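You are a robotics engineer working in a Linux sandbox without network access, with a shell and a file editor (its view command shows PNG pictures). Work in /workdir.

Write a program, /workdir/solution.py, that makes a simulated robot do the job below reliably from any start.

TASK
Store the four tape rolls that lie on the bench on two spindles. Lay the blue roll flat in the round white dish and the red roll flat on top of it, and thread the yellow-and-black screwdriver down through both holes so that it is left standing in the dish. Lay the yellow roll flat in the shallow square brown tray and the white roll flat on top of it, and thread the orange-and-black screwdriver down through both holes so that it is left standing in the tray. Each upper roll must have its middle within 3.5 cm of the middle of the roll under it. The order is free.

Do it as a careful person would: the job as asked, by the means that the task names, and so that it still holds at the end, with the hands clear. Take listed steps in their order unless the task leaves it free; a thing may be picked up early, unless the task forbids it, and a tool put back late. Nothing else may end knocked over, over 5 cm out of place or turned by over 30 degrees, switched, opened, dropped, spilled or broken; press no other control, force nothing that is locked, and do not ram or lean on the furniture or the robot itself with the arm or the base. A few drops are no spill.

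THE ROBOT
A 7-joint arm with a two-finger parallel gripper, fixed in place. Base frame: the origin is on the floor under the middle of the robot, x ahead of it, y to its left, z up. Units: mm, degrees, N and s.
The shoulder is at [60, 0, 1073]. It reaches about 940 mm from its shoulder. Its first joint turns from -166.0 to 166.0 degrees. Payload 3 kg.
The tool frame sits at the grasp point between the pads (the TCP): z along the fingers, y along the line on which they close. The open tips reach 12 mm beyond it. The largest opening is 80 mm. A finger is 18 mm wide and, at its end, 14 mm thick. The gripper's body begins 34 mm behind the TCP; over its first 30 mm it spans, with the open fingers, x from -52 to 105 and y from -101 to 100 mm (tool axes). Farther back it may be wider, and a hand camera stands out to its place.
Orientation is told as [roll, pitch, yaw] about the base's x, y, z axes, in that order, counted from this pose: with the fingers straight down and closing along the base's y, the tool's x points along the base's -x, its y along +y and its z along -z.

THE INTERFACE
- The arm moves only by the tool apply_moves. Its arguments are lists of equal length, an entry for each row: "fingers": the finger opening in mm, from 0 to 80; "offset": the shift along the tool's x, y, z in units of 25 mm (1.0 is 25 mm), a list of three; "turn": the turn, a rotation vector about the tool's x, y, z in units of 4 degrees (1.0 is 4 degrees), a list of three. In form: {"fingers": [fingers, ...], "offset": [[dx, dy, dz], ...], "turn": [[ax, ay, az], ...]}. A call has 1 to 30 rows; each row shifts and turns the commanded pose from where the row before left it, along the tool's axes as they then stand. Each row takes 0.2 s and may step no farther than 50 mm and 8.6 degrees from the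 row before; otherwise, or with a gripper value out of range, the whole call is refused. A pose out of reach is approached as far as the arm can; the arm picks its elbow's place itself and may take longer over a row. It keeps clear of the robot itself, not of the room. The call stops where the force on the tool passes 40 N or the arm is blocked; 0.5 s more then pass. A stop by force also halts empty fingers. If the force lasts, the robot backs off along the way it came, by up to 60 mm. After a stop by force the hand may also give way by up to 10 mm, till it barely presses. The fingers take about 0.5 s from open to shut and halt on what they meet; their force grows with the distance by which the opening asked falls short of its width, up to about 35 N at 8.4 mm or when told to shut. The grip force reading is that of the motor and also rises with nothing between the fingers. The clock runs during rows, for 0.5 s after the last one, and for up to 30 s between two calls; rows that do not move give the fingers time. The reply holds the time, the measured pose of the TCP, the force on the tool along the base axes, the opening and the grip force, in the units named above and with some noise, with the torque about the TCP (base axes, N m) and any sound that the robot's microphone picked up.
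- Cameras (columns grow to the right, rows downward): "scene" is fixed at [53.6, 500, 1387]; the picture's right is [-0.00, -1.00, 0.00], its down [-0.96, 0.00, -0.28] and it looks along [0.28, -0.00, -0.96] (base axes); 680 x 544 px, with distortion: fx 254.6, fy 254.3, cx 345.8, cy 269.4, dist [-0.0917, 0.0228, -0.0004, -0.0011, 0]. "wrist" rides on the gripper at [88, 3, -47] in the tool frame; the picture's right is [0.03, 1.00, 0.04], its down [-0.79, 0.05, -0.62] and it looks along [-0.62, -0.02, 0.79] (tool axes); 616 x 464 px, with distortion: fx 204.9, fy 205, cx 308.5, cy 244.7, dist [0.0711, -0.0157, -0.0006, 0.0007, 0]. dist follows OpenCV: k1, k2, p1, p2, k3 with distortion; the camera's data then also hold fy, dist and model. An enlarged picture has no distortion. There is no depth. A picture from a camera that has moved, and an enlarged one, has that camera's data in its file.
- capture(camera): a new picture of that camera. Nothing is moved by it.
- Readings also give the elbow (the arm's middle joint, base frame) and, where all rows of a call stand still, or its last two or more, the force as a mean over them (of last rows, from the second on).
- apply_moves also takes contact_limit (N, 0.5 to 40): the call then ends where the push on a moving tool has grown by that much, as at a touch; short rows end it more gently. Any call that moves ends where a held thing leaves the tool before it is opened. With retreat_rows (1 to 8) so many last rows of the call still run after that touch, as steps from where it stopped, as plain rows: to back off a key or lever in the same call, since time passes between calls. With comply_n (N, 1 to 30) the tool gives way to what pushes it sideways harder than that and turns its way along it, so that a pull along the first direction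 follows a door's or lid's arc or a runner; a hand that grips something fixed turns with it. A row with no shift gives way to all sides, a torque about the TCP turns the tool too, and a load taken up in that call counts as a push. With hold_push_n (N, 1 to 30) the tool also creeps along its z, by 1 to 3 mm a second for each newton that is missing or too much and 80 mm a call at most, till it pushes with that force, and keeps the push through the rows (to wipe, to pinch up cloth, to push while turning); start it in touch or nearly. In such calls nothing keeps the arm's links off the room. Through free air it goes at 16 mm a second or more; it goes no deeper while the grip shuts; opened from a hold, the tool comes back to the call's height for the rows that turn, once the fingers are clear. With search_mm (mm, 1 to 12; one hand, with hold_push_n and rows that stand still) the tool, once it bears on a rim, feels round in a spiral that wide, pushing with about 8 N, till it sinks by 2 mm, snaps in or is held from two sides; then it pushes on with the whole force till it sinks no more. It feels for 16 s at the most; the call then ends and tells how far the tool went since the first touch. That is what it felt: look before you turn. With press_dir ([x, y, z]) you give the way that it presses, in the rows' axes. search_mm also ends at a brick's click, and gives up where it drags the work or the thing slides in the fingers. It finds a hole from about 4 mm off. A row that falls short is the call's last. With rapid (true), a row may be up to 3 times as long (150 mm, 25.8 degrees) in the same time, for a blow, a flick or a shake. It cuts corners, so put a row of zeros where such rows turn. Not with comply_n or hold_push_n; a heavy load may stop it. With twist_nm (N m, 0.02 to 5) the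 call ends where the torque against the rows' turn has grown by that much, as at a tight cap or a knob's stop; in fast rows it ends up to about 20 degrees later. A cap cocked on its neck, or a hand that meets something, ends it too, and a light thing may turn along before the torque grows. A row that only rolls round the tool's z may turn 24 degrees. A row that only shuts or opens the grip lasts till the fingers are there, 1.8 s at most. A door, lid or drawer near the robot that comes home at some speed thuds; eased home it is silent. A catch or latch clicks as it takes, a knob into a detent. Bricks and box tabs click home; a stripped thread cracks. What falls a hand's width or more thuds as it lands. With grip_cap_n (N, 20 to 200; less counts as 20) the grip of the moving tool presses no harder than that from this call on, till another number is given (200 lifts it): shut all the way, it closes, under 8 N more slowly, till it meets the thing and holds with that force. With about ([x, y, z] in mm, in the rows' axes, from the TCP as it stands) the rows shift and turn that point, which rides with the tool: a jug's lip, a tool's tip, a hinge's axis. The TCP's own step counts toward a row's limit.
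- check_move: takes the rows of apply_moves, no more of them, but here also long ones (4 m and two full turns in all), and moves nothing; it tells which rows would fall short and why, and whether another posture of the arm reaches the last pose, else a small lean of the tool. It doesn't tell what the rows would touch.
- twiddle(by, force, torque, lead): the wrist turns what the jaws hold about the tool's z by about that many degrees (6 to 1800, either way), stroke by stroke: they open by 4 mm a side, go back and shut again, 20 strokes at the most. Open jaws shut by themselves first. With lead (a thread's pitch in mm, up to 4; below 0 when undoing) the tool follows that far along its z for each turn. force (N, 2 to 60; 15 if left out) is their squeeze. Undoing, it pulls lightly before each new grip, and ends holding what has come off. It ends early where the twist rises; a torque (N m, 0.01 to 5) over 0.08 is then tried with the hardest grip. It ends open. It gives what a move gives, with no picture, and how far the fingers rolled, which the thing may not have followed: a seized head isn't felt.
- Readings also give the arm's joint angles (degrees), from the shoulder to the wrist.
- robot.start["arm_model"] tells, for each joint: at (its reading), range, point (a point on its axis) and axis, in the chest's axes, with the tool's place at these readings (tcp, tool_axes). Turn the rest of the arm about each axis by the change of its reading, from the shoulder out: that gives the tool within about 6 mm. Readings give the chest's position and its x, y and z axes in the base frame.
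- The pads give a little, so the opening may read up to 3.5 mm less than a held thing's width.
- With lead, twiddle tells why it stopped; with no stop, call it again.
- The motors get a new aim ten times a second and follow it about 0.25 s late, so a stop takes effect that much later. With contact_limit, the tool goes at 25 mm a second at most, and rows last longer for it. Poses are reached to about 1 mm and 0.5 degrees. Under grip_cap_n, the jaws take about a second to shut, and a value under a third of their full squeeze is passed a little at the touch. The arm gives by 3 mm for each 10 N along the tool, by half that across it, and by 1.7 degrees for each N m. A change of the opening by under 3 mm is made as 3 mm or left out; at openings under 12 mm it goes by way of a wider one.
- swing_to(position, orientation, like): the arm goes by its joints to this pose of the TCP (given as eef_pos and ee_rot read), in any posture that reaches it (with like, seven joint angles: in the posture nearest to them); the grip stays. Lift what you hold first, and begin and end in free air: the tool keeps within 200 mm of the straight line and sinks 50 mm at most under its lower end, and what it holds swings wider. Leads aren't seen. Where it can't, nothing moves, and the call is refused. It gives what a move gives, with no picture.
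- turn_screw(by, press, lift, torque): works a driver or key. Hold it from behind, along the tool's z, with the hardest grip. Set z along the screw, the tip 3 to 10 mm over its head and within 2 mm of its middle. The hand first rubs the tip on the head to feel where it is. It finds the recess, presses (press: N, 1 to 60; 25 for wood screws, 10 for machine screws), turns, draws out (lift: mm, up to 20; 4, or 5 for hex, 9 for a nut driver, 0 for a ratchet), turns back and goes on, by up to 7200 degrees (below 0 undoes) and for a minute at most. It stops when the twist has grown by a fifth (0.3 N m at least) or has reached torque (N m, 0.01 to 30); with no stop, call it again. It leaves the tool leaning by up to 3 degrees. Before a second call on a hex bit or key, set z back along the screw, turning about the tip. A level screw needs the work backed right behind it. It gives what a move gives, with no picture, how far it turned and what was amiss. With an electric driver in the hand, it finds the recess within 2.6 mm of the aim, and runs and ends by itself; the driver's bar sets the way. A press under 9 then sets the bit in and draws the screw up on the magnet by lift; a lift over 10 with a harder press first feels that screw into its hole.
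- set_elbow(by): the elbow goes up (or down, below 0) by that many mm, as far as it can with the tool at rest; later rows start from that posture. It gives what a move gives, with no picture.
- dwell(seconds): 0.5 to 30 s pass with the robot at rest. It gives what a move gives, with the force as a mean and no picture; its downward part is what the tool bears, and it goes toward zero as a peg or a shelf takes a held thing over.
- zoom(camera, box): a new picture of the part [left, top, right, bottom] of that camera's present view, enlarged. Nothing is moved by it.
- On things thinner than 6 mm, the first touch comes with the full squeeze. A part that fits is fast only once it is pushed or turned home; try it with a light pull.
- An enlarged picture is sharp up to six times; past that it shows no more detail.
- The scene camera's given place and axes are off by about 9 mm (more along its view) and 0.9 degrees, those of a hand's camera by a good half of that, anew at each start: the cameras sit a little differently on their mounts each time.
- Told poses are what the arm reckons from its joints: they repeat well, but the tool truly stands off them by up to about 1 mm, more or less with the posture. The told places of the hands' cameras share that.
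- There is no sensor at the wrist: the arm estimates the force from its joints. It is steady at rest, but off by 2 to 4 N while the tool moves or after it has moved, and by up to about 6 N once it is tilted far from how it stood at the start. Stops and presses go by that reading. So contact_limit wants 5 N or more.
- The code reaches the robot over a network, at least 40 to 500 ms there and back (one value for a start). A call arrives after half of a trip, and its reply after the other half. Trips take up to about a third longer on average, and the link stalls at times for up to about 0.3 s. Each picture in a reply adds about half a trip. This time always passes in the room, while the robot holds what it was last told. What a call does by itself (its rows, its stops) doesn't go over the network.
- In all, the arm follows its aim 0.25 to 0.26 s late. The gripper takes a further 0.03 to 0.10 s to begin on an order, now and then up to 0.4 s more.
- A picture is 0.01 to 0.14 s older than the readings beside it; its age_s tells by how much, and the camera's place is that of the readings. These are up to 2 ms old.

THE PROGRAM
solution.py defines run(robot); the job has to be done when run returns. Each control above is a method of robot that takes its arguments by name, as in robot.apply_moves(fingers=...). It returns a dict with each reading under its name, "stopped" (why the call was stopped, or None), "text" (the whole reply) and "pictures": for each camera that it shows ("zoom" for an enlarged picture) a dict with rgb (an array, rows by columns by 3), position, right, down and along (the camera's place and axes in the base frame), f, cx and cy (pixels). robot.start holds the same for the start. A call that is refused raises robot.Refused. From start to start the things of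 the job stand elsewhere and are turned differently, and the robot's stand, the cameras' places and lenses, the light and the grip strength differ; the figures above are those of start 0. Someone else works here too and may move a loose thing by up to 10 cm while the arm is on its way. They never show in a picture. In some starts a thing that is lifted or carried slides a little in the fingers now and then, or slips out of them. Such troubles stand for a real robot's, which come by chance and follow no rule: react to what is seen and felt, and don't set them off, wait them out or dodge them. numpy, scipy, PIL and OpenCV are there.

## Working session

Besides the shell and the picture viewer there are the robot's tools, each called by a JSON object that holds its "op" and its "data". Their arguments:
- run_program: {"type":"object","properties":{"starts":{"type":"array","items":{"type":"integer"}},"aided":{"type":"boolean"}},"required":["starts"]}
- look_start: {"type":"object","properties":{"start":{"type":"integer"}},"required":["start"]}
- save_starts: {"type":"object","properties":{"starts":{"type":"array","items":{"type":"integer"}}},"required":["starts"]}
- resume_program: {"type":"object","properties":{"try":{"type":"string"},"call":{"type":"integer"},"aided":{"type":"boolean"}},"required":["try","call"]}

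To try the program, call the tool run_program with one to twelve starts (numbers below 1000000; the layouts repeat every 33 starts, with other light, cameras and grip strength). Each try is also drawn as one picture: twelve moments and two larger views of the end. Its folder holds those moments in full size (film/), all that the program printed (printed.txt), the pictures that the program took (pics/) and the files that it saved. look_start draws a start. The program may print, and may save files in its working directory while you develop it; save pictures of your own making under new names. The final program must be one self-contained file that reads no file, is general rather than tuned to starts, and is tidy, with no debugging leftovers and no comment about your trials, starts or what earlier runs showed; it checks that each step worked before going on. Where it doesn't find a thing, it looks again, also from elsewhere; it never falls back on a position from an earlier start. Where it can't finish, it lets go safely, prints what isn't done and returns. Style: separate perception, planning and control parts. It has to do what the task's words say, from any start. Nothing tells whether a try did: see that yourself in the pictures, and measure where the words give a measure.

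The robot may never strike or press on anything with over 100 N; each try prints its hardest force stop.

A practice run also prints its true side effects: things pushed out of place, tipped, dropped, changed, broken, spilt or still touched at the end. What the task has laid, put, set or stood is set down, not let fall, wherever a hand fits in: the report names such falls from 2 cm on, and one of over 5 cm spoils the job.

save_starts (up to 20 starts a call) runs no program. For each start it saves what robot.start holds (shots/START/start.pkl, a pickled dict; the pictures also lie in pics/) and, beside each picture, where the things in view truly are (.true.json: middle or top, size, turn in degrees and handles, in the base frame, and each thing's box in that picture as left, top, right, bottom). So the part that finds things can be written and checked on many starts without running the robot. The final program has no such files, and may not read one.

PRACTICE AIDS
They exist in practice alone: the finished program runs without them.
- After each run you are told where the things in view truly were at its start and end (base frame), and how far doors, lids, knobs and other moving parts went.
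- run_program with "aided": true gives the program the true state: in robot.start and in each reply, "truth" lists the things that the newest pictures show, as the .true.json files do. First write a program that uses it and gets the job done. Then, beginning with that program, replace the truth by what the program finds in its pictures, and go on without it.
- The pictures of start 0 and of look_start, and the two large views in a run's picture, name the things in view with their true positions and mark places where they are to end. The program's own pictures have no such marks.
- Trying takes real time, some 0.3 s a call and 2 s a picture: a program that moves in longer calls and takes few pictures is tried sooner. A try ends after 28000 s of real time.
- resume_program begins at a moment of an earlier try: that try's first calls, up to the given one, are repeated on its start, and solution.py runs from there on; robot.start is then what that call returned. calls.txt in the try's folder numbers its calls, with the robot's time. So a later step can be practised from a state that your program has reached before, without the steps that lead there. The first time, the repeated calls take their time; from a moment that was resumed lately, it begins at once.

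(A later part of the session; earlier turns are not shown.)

```bash
cd /workdir && wc -l src/*.py && cat dev/build.sh && cat dev/tail.py
```

```text
  160 src/a_head.py
  118 src/b1_view.py
  194 src/b2_shapes.py
   88 src/b3_search.py
  272 src/b4_scene.py
   72 src/c_kin.py
  407 src/d_plan.py
  116 src/e_ctrl.py
  382 src/f_job.py
 1809 total
cd /workdir; cat src/a_head.py src/b*_*.py src/c_kin.py src/d_plan.py src/e_ctrl.py src/f_job.py dev/tail.py > dev/S.py; cp dev/S.py solution.py


import pickle,time,traceback,itertools
KEY={'blue roll':'blue','red roll':'red','yellow roll':'yellow','white roll':'white',DISH:'dish',TRAY:'tray',DRIVERS[0]:'sy',DRIVERS[1]:'so'}
def parse(things,prev=None):
    o={};rolls=[]
    for x in things:
        n=x['name']
        if n=='parcel tape roll': rolls.append(x)
        elif n=='trinket dish' and 'centre' in x:o['dish']=x
        elif n=='brown tray':o['tray']=dict(x,centre=x['top'])
        elif n=='tray':o['tray']=x
        elif n=='flat screwdriver':o['sy']=x
        elif n=='cross screwdriver':o['so']=x
    names=['blue','red','yellow','white']
    if 0<len(rolls)<4 and prev and all(k in prev for k in names):
        names=min(itertools.combinations(names,len(rolls)),key=lambda c:sum(np.linalg.norm(np.subtract(prev[k]['centre'],r['centre']))**.3 for k,r in zip(c,rolls)))
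    for k,r in zip(names,rolls):o[k]=r
    return o
def true_frame(n,x,B,tool=None):
    c=np.array(x['centre'],float); A=turn([0,0,x['yaw']])
    if n in DRIVERS:
        if x['tilt']<2 and c[2]<B+18: return lying(n,[*(c-A[:,0]*DRIVER_LENGTH[n]/2)[:2],B],x['yaw'])
        if tool is not None: c=c+3.2*tool.axes[:,2]
        d=unit(c-np.array(x['handles'][0])); A=turn(bearing(d)*UP)@turn([0,-np.degrees(np.arcsin(d[2])),0])
        return Frame(c-A[:,0]*DRIVER_LENGTH[n]/2,A)
    return Frame([c[0],c[1],c[2]-24 if n in ROLLS else B],A)
class Spy:
    def __init__(s,r):
        s.r=r; s.start=r.start; s.Refused=r.Refused; s.t=parse(r.start.get('truth',[])); s.job=None
        s.log=[('start',{},{k:(v if k!='pictures' else {c:{a:b for a,b in p.items() if a!='rgb'} for c,p in v.items()}) for k,v in r.start.items()})]
        s.B=s.t['dish']['foot_top_z'][0] if 'dish' in s.t else 0
    def __getattr__(s,n):
        def f(**kw):
            rep=getattr(s.r,n)(**kw); s.t.update(parse(rep.get('truth',[]),s.t)); j=s.job
            tag='/'.join(x.name for x in traceback.extract_stack() if x.name[0]=='_' and x.name not in('_run_module_as_main','_run_code','_attempt','_bring','_apply','_follow') or x.name in('find','feel','grip'))
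            if n=='capture': kw=dict(kw,state=dict(things={k:(v.origin,v.axes) for k,v in j.scene.things.items()},load=j.arm.load and (j.arm.load.name,j.arm.load.frame.origin,j.arm.load.frame.axes),bench=j.scene.bench,front=j.scene.front and (j.scene.front.origin,j.scene.front.axes),mount=(j.scene.mount.origin,j.scene.mount.axes)),true=dict(s.t))
            s.log.append((n,dict(kw,tag=tag),{k:(v if k!='pictures' else {c:{a:b for a,b in p.items() if a!='rgb'} for c,p in v.items()}) for k,v in rep.items()}))
            if rep.get('stopped'): note('stopped',tag,rep['stopped'][:90])
            return rep
        return f
SPY=None; OUT=None
def note(*a):
    if SPY: print(len(SPY.log)-1,*a,file=OUT,flush=True)
    elif OUT: print(*a,file=OUT)
def true_error(name,frame,tool=None):
    if not SPY or KEY[name] not in SPY.t: return ''
    x=SPY.t[KEY[name]]; t=true_frame(name,x,SPY.B,tool)
    if name in DRIVERS: return 'err %s tip %s'%((frame.place([37,0,0])-t.place([37,0,0])).round(1),(frame.place([210,0,0])-t.place([210,0,0])).round(1))
    return 'err %s tilt %.1f/%s'%((frame.place(24*UP)-t.place(24*UP)).round(1),frame.tilt(),x.get('tilt'))
def note_seen(name,best):
    note(' seen',name,*(('%.2f %.2f'%(best.score,best.seen),best.frame.origin.round(),true_error(name,best.frame)) if best else ['NONE']))
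def note_held(name,tool,held,best):
    f=tool.inverse()@best.frame
    note(' held',name,'%.2f %.2f'%(best.score,best.seen),held.origin.round(1),f.origin.round(1),true_error(name,best.frame,tool),'| was',true_error(name,tool@held,tool))
def note_plan(planner,purpose,costs,paths):
    note(' plan',purpose,'cost %.0f'%costs.min(),'ok %d/%d'%(np.isfinite(costs).sum(),len(costs)),paths[np.argmin(costs)][-1 if purpose!='travel' else 0].round(),'cpu %.0f'%time.process_time())
np.set_printoptions(suppress=True,linewidth=200)
real_run=run; real_init=Job.__init__
def spy_init(self,robot): real_init(self,robot); robot.job=self
def run(robot):
    global SPY,OUT
    SPY=Spy(robot); OUT=open('dev.txt','w'); Job.__init__=spy_init
    try: real_run(SPY)
    except Exception: note(traceback.format_exc()); print(traceback.format_exc()[-600:])
    finally:
        note('END',{k:(np.round(v['centre']).tolist(),v.get('tilt')) for k,v in SPY.t.items()},'bench err %.1f'%(SPY.job.scene.bench-SPY.B))
        OUT.close(); pickle.dump(SPY.log,open('log.pkl','wb')); np.save('tall.npy',SPY.job.scene.tall.data)
```

```bash
cd /workdir && cat src/a_head.py src/d_plan.py
```

```text
"""Stack four tape rolls in pairs and stand a screwdriver through each pair.

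Parts, in order: the things and their geometry, perception, planning, control, the job.
Lengths are in mm and angles in degrees; positions are in the robot's base frame.
"""
from collections import Counter, namedtuple
from contextlib import suppress
from copy import copy
from functools import partial
from itertools import product

import cv2
import numpy as np
from scipy.optimize import least_squares
from scipy.spatial import cKDTree
from scipy.spatial.transform import Rotation
from scipy.stats import gmean

# ======================================================================================
# The things and their geometry
# ======================================================================================

Spindle = namedtuple("Spindle", "holder lower upper driver")
DISH, TRAY = "white dish", "brown tray"
SPINDLES = (Spindle(DISH, "blue roll", "red roll", "yellow screwdriver"),
            Spindle(TRAY, "yellow roll", "white roll", "orange screwdriver"))
ROLLS = tuple(name for s in SPINDLES for name in (s.lower, s.upper))
DRIVERS = tuple(s.driver for s in SPINDLES)
THINGS = ROLLS + (DISH, TRAY) + DRIVERS
ROUND_THINGS = ROLLS + (DISH,)
SPINDLE_OF = {name: s for s in SPINDLES for name in s}
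BELOW = {name: under for s in SPINDLES for under, name in zip(s, s[1:])}

ROLL_RADIUS, ROLL_HEIGHT, BORE_RADIUS, WALL_MIDDLE = 52.0, 48.0, 36.5, 43.5
CORE_RADIUS = 38.2                              # of the card core's upper edge
DISH_RADIUS, DISH_HEIGHT = 54.5, 24.0
TRAY_HALF, TRAY_HEIGHT, TRAY_WALL = np.array([79.7, 69.7]), 30.0, 2.6
SEAT_HEIGHT = {DISH: DISH_HEIGHT, TRAY: 3.5, **dict.fromkeys(ROLLS, ROLL_HEIGHT)}   # of a roll laid on it
FLOOR_HEIGHT = {DISH: 8.0, TRAY: 3.5}           # where the screwdriver's tip comes to stand
DRIVER_LENGTH = dict(zip(DRIVERS, (214.0, 204.0)))
HANDLE_LENGTH = dict(zip(DRIVERS, (107.0, 99.0)))
HANDLE_RADIUS, COLLAR_RADIUS, SHAFT_RADIUS = 16.0, 13.5, 3.0
HANDLE_PROFILE = ((0.0, 6.0), (0.04, 12.5), (0.13, 16.5), (0.5, 16.7), (0.77, 13.3), (0.92, 13.3), (1.0, 10.0))
BLACK_BAND = (0.17, 0.763)                      # like the profile, in shares of the handle's length
CAPS = ((0.15, 17.5), (0.89, 13.0))             # middles and radii of the handle's coloured ends

UP = np.array([0.0, 0.0, 1.0])
FINGERS_DOWN = np.diag([-1.0, 1.0, -1.0])


class Setback(Exception):
    """A step has not gone as planned; the job looks again and goes on from what it finds."""


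class OutOfReach(Setback):
    """The planner has found no pose or path for a step."""


class Frame:
    """A rigid placement.

    Rolls, dish and tray have their origin in the middle of the underside and z up;
    a screwdriver has it at the butt, with x towards the tip.
    """

    def __init__(self, origin, axes=None):
        self.origin = np.array(origin, float)
        self.axes = np.eye(3) if axes is None else np.array(axes, float)

    def __matmul__(self, other):
        return Frame(self.place(other.origin), self.axes @ other.axes)

    def place(self, points):
        return np.asarray(points, float) @ self.axes.T + self.origin

    def local(self, points):
        return (np.asarray(points, float) - self.origin) @ self.axes

    def inverse(self):
        return Frame(-self.origin @ self.axes, self.axes.T)

    def tilt(self):
        return float(np.degrees(np.arccos(np.clip(self.axes[2, 2], -1, 1))))


def kind_of(name):
    return ROLLS if name in ROLLS else DRIVERS


def turn(vector):
    """Rotation matrix of a rotation vector."""
    return Rotation.from_rotvec(vector, degrees=True).as_matrix()


def lying(name, place, yaw=0.0):
    """The frame of a thing that lies on a level surface at `place`."""
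    frame = Frame(place, turn(yaw * UP))
    return frame @ Frame(HANDLE_RADIUS * UP, turn([0, 2.1, 0])) if name in DRIVERS else frame


def heading(angle):
    """Level unit vector(s) at that angle from the x axis."""
    angle = np.radians(angle)
    return np.stack([np.cos(angle), np.sin(angle), np.zeros_like(angle)], -1)


def bearing(vector):
    return float(np.degrees(np.arctan2(vector[1], vector[0])))


def dip(direction):
    """How far a unit vector points under the horizon."""
    return float(np.degrees(np.arcsin(np.clip(-direction[2], -1, 1))))


def wrap(angle, middle=0.0):
    """The same angle within half a turn of `middle`."""
    return (angle - middle + 180.0) % 360.0 - 180.0 + middle


def unit(vector):
    return vector / np.maximum(np.linalg.norm(vector, axis=-1, keepdims=True), 1e-9)


def hinge(value):
    return np.maximum(value, 0.0)


def level_distance(a, b):
    return float(np.hypot(a[0] - b[0], a[1] - b[1]))


def make_pose(position, yaw, pitch=0.0, roll=0.0):
    """A tool pose [x, y, z, yaw, roll, pitch].

    With all angles zero the fingers point down and the camera looks along +x. Pitch swings
    the fingers back about the line on which they close, roll swings them to the left.
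    """
    return np.array([*position, yaw, roll, pitch], float)


def pose_axes(poses):
    poses = np.asarray(poses)
    turns = Rotation.from_euler("ZXY", poses[..., 3:].reshape(-1, 3), degrees=True)
    return turns.as_matrix().reshape(poses.shape[:-1] + (3, 3)) @ FINGERS_DOWN


def pose_frame(pose):
    return Frame(pose[:3], pose_axes(pose))


def frame_pose(frame, near_yaw):
    yaw, roll, pitch = Rotation.from_matrix(frame.axes @ FINGERS_DOWN).as_euler("ZXY", degrees=True)
    return make_pose(frame.origin, wrap(yaw, near_yaw), pitch, roll)


def shifted(pose, offset):
    return np.concatenate([pose[:3] + offset, pose[3:]])


HAND_SPHERES = np.array(                                    # x, y, z, radius in the tool frame
    [(0, y, -52, 18) for y in np.linspace(-84, 84, 8)]
    + [(x, y, -42, 8) for x in (-10, 10) for y in (-93, 93)]
    + [(0, y, -72, 32) for y in np.linspace(-71, 71, 5)]
    + [(-37, y, -53, 16) for y in (-25, 0, 25)]
    + [(100, 0, -60, 25), (65, 0, -90, 18)]                 # camera and bracket
    + [(0, 0, -125, 52), (0, 50, -130, 40), (0, -50, -130, 40), (0, 0, -190, 54), (0, 0, -250, 54)],
    float)

CAMERA = np.array([88.0, 0.0, -47.0])                       # roughly, in the tool frame

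ROLL_GRIP_DEPTH = 14.0      # of the TCP under a roll's upper face
DRIVER_GRIP = 37.0          # of the TCP from a screwdriver's butt
DRIVER_LEAN = 14.0          # the most that a screwdriver is meant to lean when it is let go
ROLL_OPENING, ROLL_RELEASE, DRIVER_OPENING, DRIVER_RELEASE = 38.0, 27.0, 45.0, 62.0
TUG_LENGTH = 60.0           # by which a roll is drawn out from under an obstacle

Option = namedtuple("Option", "cost poses")
Load = namedtuple("Load", "name frame")                     # a held thing, in the tool frame


def finger_spheres(opening):
    return np.array([(0, side * (opening / 2 + out), z, radius) for side in (-1, 1)
                     for out, z, radius in ((6, 3, 9), (9, -11, 11), (12, -25, 14))], float)


def grip_sizes(name, station):
    """The thickness of a thing and the opening to grip it with; `station` is the grip's x in its frame."""
    return (16.0, ROLL_OPENING) if name in ROLLS else (5.5, 17.0) if station > HANDLE_LENGTH[name] else (31.0, DRIVER_OPENING)


def thing_spheres(name, frame):
    """A roll or a screwdriver as spheres."""
    if name in DRIVERS:
        handle = HANDLE_LENGTH[name]
        stations = np.append(np.linspace(15, handle - 10, 6), np.linspace(handle + 12, DRIVER_LENGTH[name] - 3, 6))
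        middles, radii = np.outer(stations, heading(0.0)), np.repeat([HANDLE_RADIUS + 1, SHAFT_RADIUS + 1], 6)
    else:
        middles = np.vstack([circle(ROLL_RADIUS - 7, height, 12)[0] for height in (8, ROLL_HEIGHT - 8)])
        radii = np.full(len(middles), 8.0)
    return np.column_stack([frame.place(middles), radii])


def columns(name, frame):
    """A thing as upright cylinders: x, y, height of the top, radius."""
    if name in DRIVERS:
        spheres = thing_spheres(name, frame)
        return spheres + spheres[:, 3:] * [0, 0, 1, 0]
    if name == TRAY:
        steps = np.linspace(-1, 1, 13)
        rim = [(a, b) for a in steps for b in steps if max(abs(a), abs(b)) == 1] * (TRAY_HALF - 2.5)
        return np.array([(*frame.place([x, y, TRAY_HEIGHT]), 3.0) for x, y in rim])
    if name == DISH:
        return np.array([(*frame.place(DISH_HEIGHT * UP), DISH_RADIUS)])
    sin, cos = np.sin(np.radians(frame.tilt())), abs(frame.axes[2, 2])
    top = frame.place(ROLL_HEIGHT / 2 * UP) + (ROLL_HEIGHT / 2 * cos + ROLL_RADIUS * sin) * UP
    return np.array([(*top, ROLL_RADIUS + 5 * sin)])


def carried(spheres, poses):
    """Spheres of the tool frame at each of the poses."""
    middles = spheres[:, :3] @ pose_axes(poses).transpose(0, 2, 1) + poses[:, None, :3]
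    return np.concatenate([middles, np.broadcast_to(spheres[:, 3:], (*middles.shape[:2], 1))], 2)


def corrected(pose, name, before, after):
    """The pose, moved as the thing's frame has been."""
    if name in ROLLS:
        return shifted(pose, middle_of(name, after) - middle_of(name, before))
    swing = wrap(bearing(after.axes[:, 0]) - bearing(before.axes[:, 0]))
    return np.array([*after.place(before.local(pose[:3])), pose[3] + swing, *pose[4:]])


class Planner:
    """Chooses grips and paths that the arm can follow and that keep it clear of the things."""

    def __init__(self, kinematics, scene, arm):
        self.kinematics, self.scene, self.arm = kinematics, scene, arm

    # ---- judging candidates ----

    def _gaps(self, spheres, obstacles, floor):
        """Least distance of spheres [n, m, 4] from upright cylinders and from a level over the bench."""
        gaps = (spheres[..., 2] - spheres[..., 3]).min(1) - self.scene.bench - floor
        if len(obstacles):
            offset = np.float32(spheres[:, :, None, :3]) - np.float32(obstacles[:, :3])
            beside, above = np.hypot(offset[..., 0], offset[..., 1]) - np.float32(obstacles[:, 3]), offset[..., 2]
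            distance = np.hypot(hinge(beside), hinge(above)) + np.minimum(np.maximum(beside, above), 0)
            gaps = np.minimum(gaps, (distance.min(2) - spheres[..., 3]).min(1))
        return gaps

    def _tall_gaps(self, spheres):
        distances = self.scene.tall.query(spheres[..., :3], eps=0.05, distance_upper_bound=170.0)[0]
        return (np.minimum(distances, 999.0) - spheres[..., 3]).min(1)

    def _hidden(self, poses, target):
        """Cost of having tall obstacles between the camera at these poses and `target`."""
        eyes = carried(np.append(CAMERA, 0.0)[None], np.asarray(poses))
        cones = eyes + np.linspace(0.1, 0.9, 9)[:, None] * (np.append(target, BORE_RADIUS) - eyes)
        return 8 * hinge(10 - self._tall_gaps(cones))

    def leeway(self, poses):
        """How far the hand stays from tall obstacles at these poses."""
        return self._tall_gaps(carried(HAND_SPHERES, poses)).min()

    def _brink(self, name, points):
        """Cost of holding a thing where, if it slipped, it would fall from these points; screwdrivers roll far."""
        inside = np.maximum(self.scene.front.local(points)[..., 0], -20.0)
        if name in DRIVERS:
            inside -= 0.35 * (points[..., 2] - self.scene.bench)
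        return hinge(110 - inside) + 4 * hinge(50 - inside)

    def _obstacles(self, without=()):
        parts = [columns(name, frame) for name, frame in self.scene.things.items() if name not in without]
        return np.vstack(parts) if parts else np.zeros((0, 4))

    def _judge(self, paths, opening=None, touching=(), in_transit=False, clutter=CLUTTER_HEIGHT):
        """Cost of each path [n, waypoints, 6]; infinite where the arm could not follow it.

        Fingers and load may come near the things named in `touching`. Unless the paths are for
        transit, the way to their first waypoint only sets the arm's posture.
        """
        solid, avoided = self._obstacles(), self._obstacles(touching)
        tips = finger_spheres(self.arm.width if opening is None else opening)
        if self.arm.load:
            tips = np.vstack([tips, thing_spheres(*self.arm.load)])

        def clearances(poses, links):
            body, ends = np.concatenate([carried(HAND_SPHERES, poses), links], 1), carried(tips, poses)
            return np.array([self._gaps(body, solid, clutter),
                             self._gaps(ends, avoided, clutter if in_transit else -30.0),
                             self._tall_gaps(np.concatenate([body, ends], 1))])

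        least = np.array([[-6.0], [-6.0], [-20.0]])
        if in_transit:
            links = self.kinematics.wrist_and_forearm(self.arm.joints[None])[0]
            least = np.minimum(least, clearances(self.arm.pose[None], links) - 1)
        joints = np.tile(self.arm.joints, (len(paths), 1))
        corners = np.concatenate([np.tile(self.arm.pose, (len(paths), 1, 1)), paths], 1)
        worst, summed, riskiest = np.zeros((3, len(paths)))
        for leg in range(paths.shape[1]):
            start, change = corners[:, leg], corners[:, leg + 1] - corners[:, leg]
            lengths = np.maximum(np.linalg.norm(change[:, :3], axis=1), 2.4 * np.abs(change[:, 3:]).max(1))
            steps = int(lengths.max() / 35) + 1
            for step in range(1, steps + 1):
                poses = start + change * step / steps
                joints, short = self.kinematics.follow(joints, poses)
                if not (in_transit or leg or step == steps):
                    continue
                links, spare = self.kinematics.wrist_and_forearm(joints)
                body, ends, tall = gaps = clearances(poses, links)
                cost = (3 * hinge(35 - body) + 30 * hinge(5 - body)
                        + 4 * hinge((25 if in_transit else 15) - ends) + 30 * hinge(2 - ends)
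                        + 0.5 * hinge(100 - tall) + 4 * hinge(40 - tall) + 20 * hinge(10 - tall)
                        + 3 * hinge(20 - self.kinematics.room(joints)) + 4 * hinge(15 - spare)
                        + hinge(np.abs(joints[:, 2]) - 50))
                aloft = self.arm.load and (in_transit or not leg)
                risk = self._brink(self.arm.load.name, poses[:, :3]) / 3 if aloft else 0.0
                summed += (cost + risk) * lengths / steps / 300
                riskiest = np.maximum(riskiest, risk)
                worst = np.maximum(worst, np.where((short < 1.5) & (gaps > least).all(0), cost, np.inf))
        return worst + summed + riskiest

    def _best(self, options, purpose, limit=np.inf, seeing=None, **conditions):
        """The poses of the option that costs least; the point `seeing` should be in view from its first."""
        paths = np.array([option.poses for option in options])
        costs = self._judge(paths, **conditions) + [option.cost for option in options] if options else [np.inf]
        if seeing is not None:
            costs += self._hidden(paths[:, 0], seeing)
        if options: note_plan(self, purpose, costs, paths)  #DEV
        if not min(costs) < limit:
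            raise OutOfReach(f"there is no clear way to {purpose}")
        return paths[np.argmin(costs)]

    def _yaws(self, point, step=15.0):
        return np.round(self.kinematics.azimuth(point) / step) * step + np.arange(-120.0, 211.0, step)

    def _turning(self, pose):
        return np.abs(pose[3:] - self.arm.pose[3:]).sum() / 12

    # ---- paths and viewpoints ----

    def route(self, goal):
        """Waypoints from the present pose to `goal`, no higher than they need to be."""
        start, shoulder = self.arm.pose, self.kinematics.shoulder
        direct = np.array([[goal]])
        if self._judge(direct, in_transit=True)[0] < 10:
            return direct[0]
        options = [Option(0.0, [start, goal, goal])]
        for rise, inward, (early, late) in product((0, 30, 70, 120, 190), (0, 60, 140, 240),
                                                   ((0, 1), (0.5, 1), (1, 1), (0, 0.5))):
            vias = []
            for end, share in ((start, early), (goal, late)):
                pull = min(inward, hinge(level_distance(end, shoulder) - 400))
                position = end[:3] - pull * heading(self.kinematics.azimuth(end))
                position[2] = max(start[2], goal[2]) + rise
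                vias.append(np.append(position, start[3:] + share * (goal[3:] - start[3:])))
            options.append(Option(5 + rise / 4 + inward / 10 + 4 * (early + 1 - late), [*vias, goal]))
        return self._best(options, "travel", in_transit=True)

    def station(self, azimuth):
        """Poses high over the bench: one to survey it from, and three beside that one for depth."""
        options = []
        for radius, aside in product((505, 460, 410, 360), (0, -7, 7)):
            yaw = azimuth + aside
            first = make_pose(self.kinematics.shoulder + radius * heading(yaw) + 140 * UP, yaw, -3.0)
            options.append(Option((505 - radius) / 2 + 2 * abs(aside),
                                  [first] + [shifted(first, 45 * heading(yaw + way)) for way in (-60, 0, 60)]))
        return self._best(options, "survey the bench")

    def rest_pose(self):
        """A pose in free air at which the upper arm stands upright, so that it can turn about itself."""
        options = []
        for aside, (radius, height) in product((0, -15, 15, -30, 30), ((545, -30), (515, -90), (565, 30))):
            yaw = self.kinematics.azimuth(self.arm.pose) + aside
            options.append(Option(abs(aside) / 3 + abs(height + 30) / 6,
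                                  [make_pose(self.kinematics.shoulder + radius * heading(yaw) + height * UP, yaw)]))
        return self._best(options, "straighten the arm")[0]

    def viewpoint(self, target, distance, yaws=None, pitches=(0.0,), roll=0.0, limit=np.inf):
        """A pose from which the hand camera sees `target` past the fingers and their load."""
        load, aside = self.arm.load, 0.0
        if load and load.name in ROLLS:
            aside = -0.4 * distance * np.sign(load.frame.origin[1])
        options = []
        yaws = self._yaws(target) if yaws is None else wrap(yaws, self.kinematics.azimuth(target) + 45)
        for yaw, pitch, slope, farther in product(yaws, pitches, (0.2, 0.45) if load else (0.45, 0.7), (0, 70)):
            pose = make_pose(target, yaw, pitch, roll)
            pose[:3] -= pose_axes(pose) @ [CAMERA[0] - slope * (distance + farther - CAMERA[2]), aside, distance + farther]
            cost = self._turning(pose) + np.linalg.norm(pose[:3] - self.arm.pose[:3]) / 20 + farther / 3
            options.append(Option(cost + abs(pitch - pitches[0]), [pose]))
        return self._best(options, "get a view", limit, seeing=target)[0]

    # ---- rolls ----

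    def _pinches(self, roll):
        """Paths [yaw, kind of grip] from a pose to look from down to a pinch of the roll's wall."""
        axis = roll.axes[:, 2]
        lean = Rotation.align_vectors(axis, UP)[0].as_matrix()
        middle = roll.place((ROLL_HEIGHT - ROLL_GRIP_DEPTH) * UP)
        yaws, paths = self._yaws(middle), []
        for yaw, side, pitch in product(yaws, (-1, 1), (0, 12, 24, -8, -14)):
            axes = lean @ pose_axes(make_pose(middle, yaw, pitch))
            grip = frame_pose(Frame(middle + side * WALL_MIDDLE * axes[:, 1], axes), yaw)
            paths.append([shifted(grip, 36 * axis - 45 * axes[:, 2]), shifted(grip, 36 * axis), grip])
        return np.reshape(paths, (len(yaws), -1, 3, 6))

    def roll_grip(self, name, limit=np.inf):
        """Poses to look from, to pause just over the roll and to pinch it, such that it can be set down too."""
        paths = self._pinches(self.scene.things[name])
        later = np.zeros(paths.shape[1])
        if BELOW[name] in self.scene.things:
            onward = self._pinches(Frame(self.scene.seat(name)))
            costs = self._judge(onward.reshape(-1, 3, 6), ROLL_RELEASE, THINGS).reshape(onward.shape[:2])
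            later = np.minimum(costs.min(0), 2000) + np.abs(onward[0, :, 0, 5])
        middle = middle_of(name, self.scene.things[name])
        swung = middle + 1.5 * (paths[:, :, -1, :3] - middle)       # a slipping roll swings past its pinch
        options = [Option(cost + self._turning(path[0]), path)
                   for cost, path in zip((later - later.min() + self._brink(name, swung)).ravel(), paths.reshape(-1, 3, 6))]
        return self._best(options, f"grip the {name}", limit, seeing=middle, opening=ROLL_OPENING, touching=[name])

    def _ways_to_room(self, point):
        """Level offsets from a point to the places that rolls have left, or else towards the bench's front."""
        others = [middle_of(*thing) for thing in self.scene.things.items()]
        return ([(berth.origin - point) * [1, 1, 0] for berth in self.scene.berths[ROLLS]
                 if all(level_distance(berth.origin, other) > ROLL_RADIUS for other in others)]
                or [-TUG_LENGTH * self.scene.front.axes[:, 0]])

    def roll_tug(self, name):
        """Poses to look from, over and in the roll's bore with shut fingers, drawn into the open, and raised."""
        middle = middle_of(name, self.scene.things[name])
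        options = []
        for way in map(unit, self._ways_to_room(middle)):
            drawn = thing_spheres(name, Frame(TUG_LENGTH * way) @ self.scene.things[name])[None]
            crowding = (20 * hinge(10 - self._gaps(drawn, self._obstacles([name]), -50)[0])
                        + 3 * hinge(80 - self._tall_gaps(drawn + [0, 0, 110, 0])[0]))
            for aside, pitch, roll in product(range(-30, 31, 10), (-10, -18, -25, -31), (0, -7, 7)):
                yaw = wrap(bearing(-way) + aside, self.kinematics.azimuth(middle) + 45)
                pose = make_pose(middle - 3 * UP, yaw, pitch, roll)
                back = -pose_axes(pose)[:, 2]
                hooked = shifted(pose, 12 * unit(back * [1, 1, 0]))
                pulled = shifted(pose, (TUG_LENGTH + 21) * way + 4 * UP)     # rising, so as not to wedge the roll
                options.append(Option(crowding + abs(aside) + abs(roll) + abs(pitch),
                                      [shifted(hooked, 125 * back), shifted(hooked, 25 * back), hooked,
                                       pulled, shifted(pulled, 50 * back - 15 * way)]))
        return self._best(options, f"draw out the {name}", 1200, middle, opening=0.0, touching=[name], clutter=-10.0)

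    def flat_pose(self, place, yaw):
        """The pose near that yaw at which the held thing lies at the frame `place`, a roll turned any way."""
        name, held = self.arm.load
        if name in ROLLS:
            axes = pose_axes(make_pose(place.origin, yaw)) @ held.axes
            place = Frame(place.origin, Rotation.align_vectors(UP, axes[:, 2])[0].as_matrix() @ axes)
        return frame_pose(place @ held.inverse(), yaw)

    def laying(self):
        """The pose from which to see the held roll's seat, such that it can be laid there and left."""
        name = self.arm.load.name
        seat = self.scene.seat(name)
        hover = max(self.scene.bench + CLUTTER_HEIGHT + 25 - seat[2], 45.0)
        options = []
        for yaw in self._yaws(seat, 10.0):
            pose = self.flat_pose(Frame(seat), yaw)
            over, left = shifted(pose, hover * UP), shifted(pose, 80 * UP)
            past = unit((seat - pose_frame(pose).place(CAMERA)) * [1, 1, 0])
            for cost, offset in ((0, 45 * past), (10, 55 * UP)):
                options.append(Option(cost + self._turning(pose), [shifted(over, offset), over, pose, left]))
        touching = [other for other in SPINDLE_OF[name] if other != TRAY]
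        return self._best(options, f"lay the {name}", seeing=seat, opening=ROLL_RELEASE, touching=touching)[0]

    def putting_aside(self):
        """Poses over a free berth, and with the held thing lying there."""
        name = self.arm.load.name
        options = []
        for berth in self.scene.berths[kind_of(name)]:
            for yaw in self._yaws(berth.origin, 15.0 if name in ROLLS else 150.0):
                pose = self.flat_pose(berth, yaw)
                over = shifted(pose, np.clip(self.arm.pose[2] - pose[2], 80, 180) * UP)
                options.append(Option(self._turning(pose) + level_distance(pose, self.arm.pose) / 5, [over, pose]))
        return self._best(options, f"put the {name} aside", opening=self.arm.width + 11, clutter=25.0)

    # ---- screwdrivers ----

    def driver_grip(self, name):
        """Poses to look from, to pause just over the handle, and to grip it with the camera at its butt."""
        driver = self.scene.things[name]
        point = driver.place([DRIVER_GRIP, 0, 0])
        yaw = wrap(bearing(driver.axes[:, 0]), self.kinematics.azimuth(point) + 45)
        options = []
        for pitch, roll, inward in product((0, -4, 4), (0, 4, -4, 8, -8), (0, 20)):
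            grip = make_pose(point, yaw, dip(driver.axes[:, 0]) + pitch, roll)
            back = -pose_axes(grip)[:, 2]
            grip = shifted(grip, (2 + abs(roll) / 4) * back)
            look = shifted(grip, 95 * back - inward * heading(self.kinematics.azimuth(point)))
            options.append(Option(4 * abs(pitch) + 4 * abs(roll) + inward / 2, [look, shifted(grip, 35 * back), grip]))
        return self._best(options, f"grip the {name}", opening=DRIVER_OPENING, touching=[name])

    def driver_fetch(self, name):
        """For a screwdriver that lies too far or awkwardly: any grip that will do to shift it."""
        driver, handle = self.scene.things[name], HANDLE_LENGTH[name]
        options = []
        for station, way, pitch, roll in product((22, 42, 60, handle - 14, handle + 16), (1, -1),
                                                 (0, 15, 30, 38), range(0, 37, 3)):
            point = driver.place([station, 0, 0])
            azimuth = self.kinematics.azimuth(point)
            yaw = wrap(bearing(way * driver.axes[:, 0]), azimuth + 45)
            grip = make_pose(point, yaw, dip(way * driver.axes[:, 0]) + pitch, roll * np.sign(wrap(azimuth - yaw)))
            slant = np.radians(np.abs(grip[4:]))
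            lowest = ((grip_sizes(name, station)[1] / 2 + 14) * np.sin(slant[0])
                      + (12 * np.cos(slant[1]) + 9 * np.sin(slant[1])) * np.cos(slant[0]))
            back = -pose_axes(grip)[:, 2]
            shy = hinge(self.scene.bench + 1.5 + lowest - point[2]) / back[2]
            grip = shifted(grip, shy * back)
            cost = 8 * shy + 2 * roll + pitch / 2 + abs(station - 55) / 3 + 25 * (station > handle)
            options.append(Option(cost, [shifted(grip, 90 * back - 15 * heading(azimuth)),
                                         shifted(grip, 32 * back), grip]))
        return self._best(options, f"reach the {name}", opening=DRIVER_OPENING, touching=[name], clutter=-10.0)

    def driver_shift(self):
        """Poses that take the held screwdriver, just off the bench, to where it can be gripped well."""
        name, held = self.arm.load
        middle = middle_of(name, self.arm.frame @ held)
        way = min(self._ways_to_room(middle), key=np.linalg.norm)
        raised = shifted(self.arm.pose, 6 * UP)
        obstacles = self._obstacles()
        options = []
        for share, swing in product(np.linspace(0, 1, 9), range(-90, 91, 15)):
            goal = raised.copy()
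            goal[:3] = middle + share * way + turn(swing * UP) @ (raised[:3] - middle)
            goal[3] += swing
            moved = pose_frame(goal) @ held
            point = moved.place([DRIVER_GRIP, 0, 0])
            twist = wrap(bearing(moved.axes[:, 0]) - self.kinematics.azimuth(point) - 45)
            gap = self._gaps(thing_spheres(name, moved)[None], obstacles, -50)[0]
            cost = (5 * hinge(level_distance(point, self.kinematics.shoulder) - 750) + 10 * hinge(abs(twist) - 130)
                    + 10 * hinge(40 - gap) + abs(swing) + share * np.linalg.norm(way) / 4)
            options.append(Option(cost, [raised, goal]))
        return self._best(options, f"shift the {name}", clutter=-10.0)

    def driver_pose(self, tip, yaw, lean, toward):
        """The pose near that yaw at which the held screwdriver stands on `tip` and leans that way."""
        name, held = self.arm.load
        axes = pose_axes(make_pose(tip, yaw, 90.0))
        wanted = -np.sin(np.radians(lean)) * heading(toward) - np.cos(np.radians(lean)) * UP
        axes = Rotation.align_vectors(wanted, axes @ held.axes[:, 0])[0].as_matrix() @ axes
        return frame_pose(Frame(tip - axes @ held.place([DRIVER_LENGTH[name], 0, 0]), axes), yaw)

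    def threading(self):
        """Poses with the tip over the bore and on its floor, leant to the rim, withdrawn, and raised."""
        name = self.arm.load.name
        floor, rim = self.scene.bore(name)
        depth = rim[2] - floor[2]
        thickness = COLLAR_RADIUS if depth > DRIVER_LENGTH[name] - HANDLE_LENGTH[name] else SHAFT_RADIUS
        options = []
        for yaw, aside in product(self._yaws(floor, 10.0), (0, -50, 50, -90, 90)):
            toward = yaw + 180 + aside
            play = BORE_RADIUS - thickness - 0.5 + (rim - floor) @ heading(toward)
            lean = min(np.degrees(np.arctan(play / depth)), DRIVER_LEAN)
            tip = floor + (play - depth * np.tan(np.radians(lean))) * heading(toward)
            over = self.driver_pose(rim + 32 * UP, yaw, 4.0, toward)
            standing, leant = (self.driver_pose(tip, yaw, angle, toward) for angle in (4.0, lean))
            withdrawn = shifted(leant, 40 * heading(yaw) + 25 * UP)
            options.append(Option(3 * self._turning(over) + abs(aside) / 4,
                                  [over, standing, leant, withdrawn, shifted(withdrawn, 70 * UP)]))
        return self._best(options, f"thread the {name}", opening=DRIVER_RELEASE, touching=SPINDLE_OF[name])
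```

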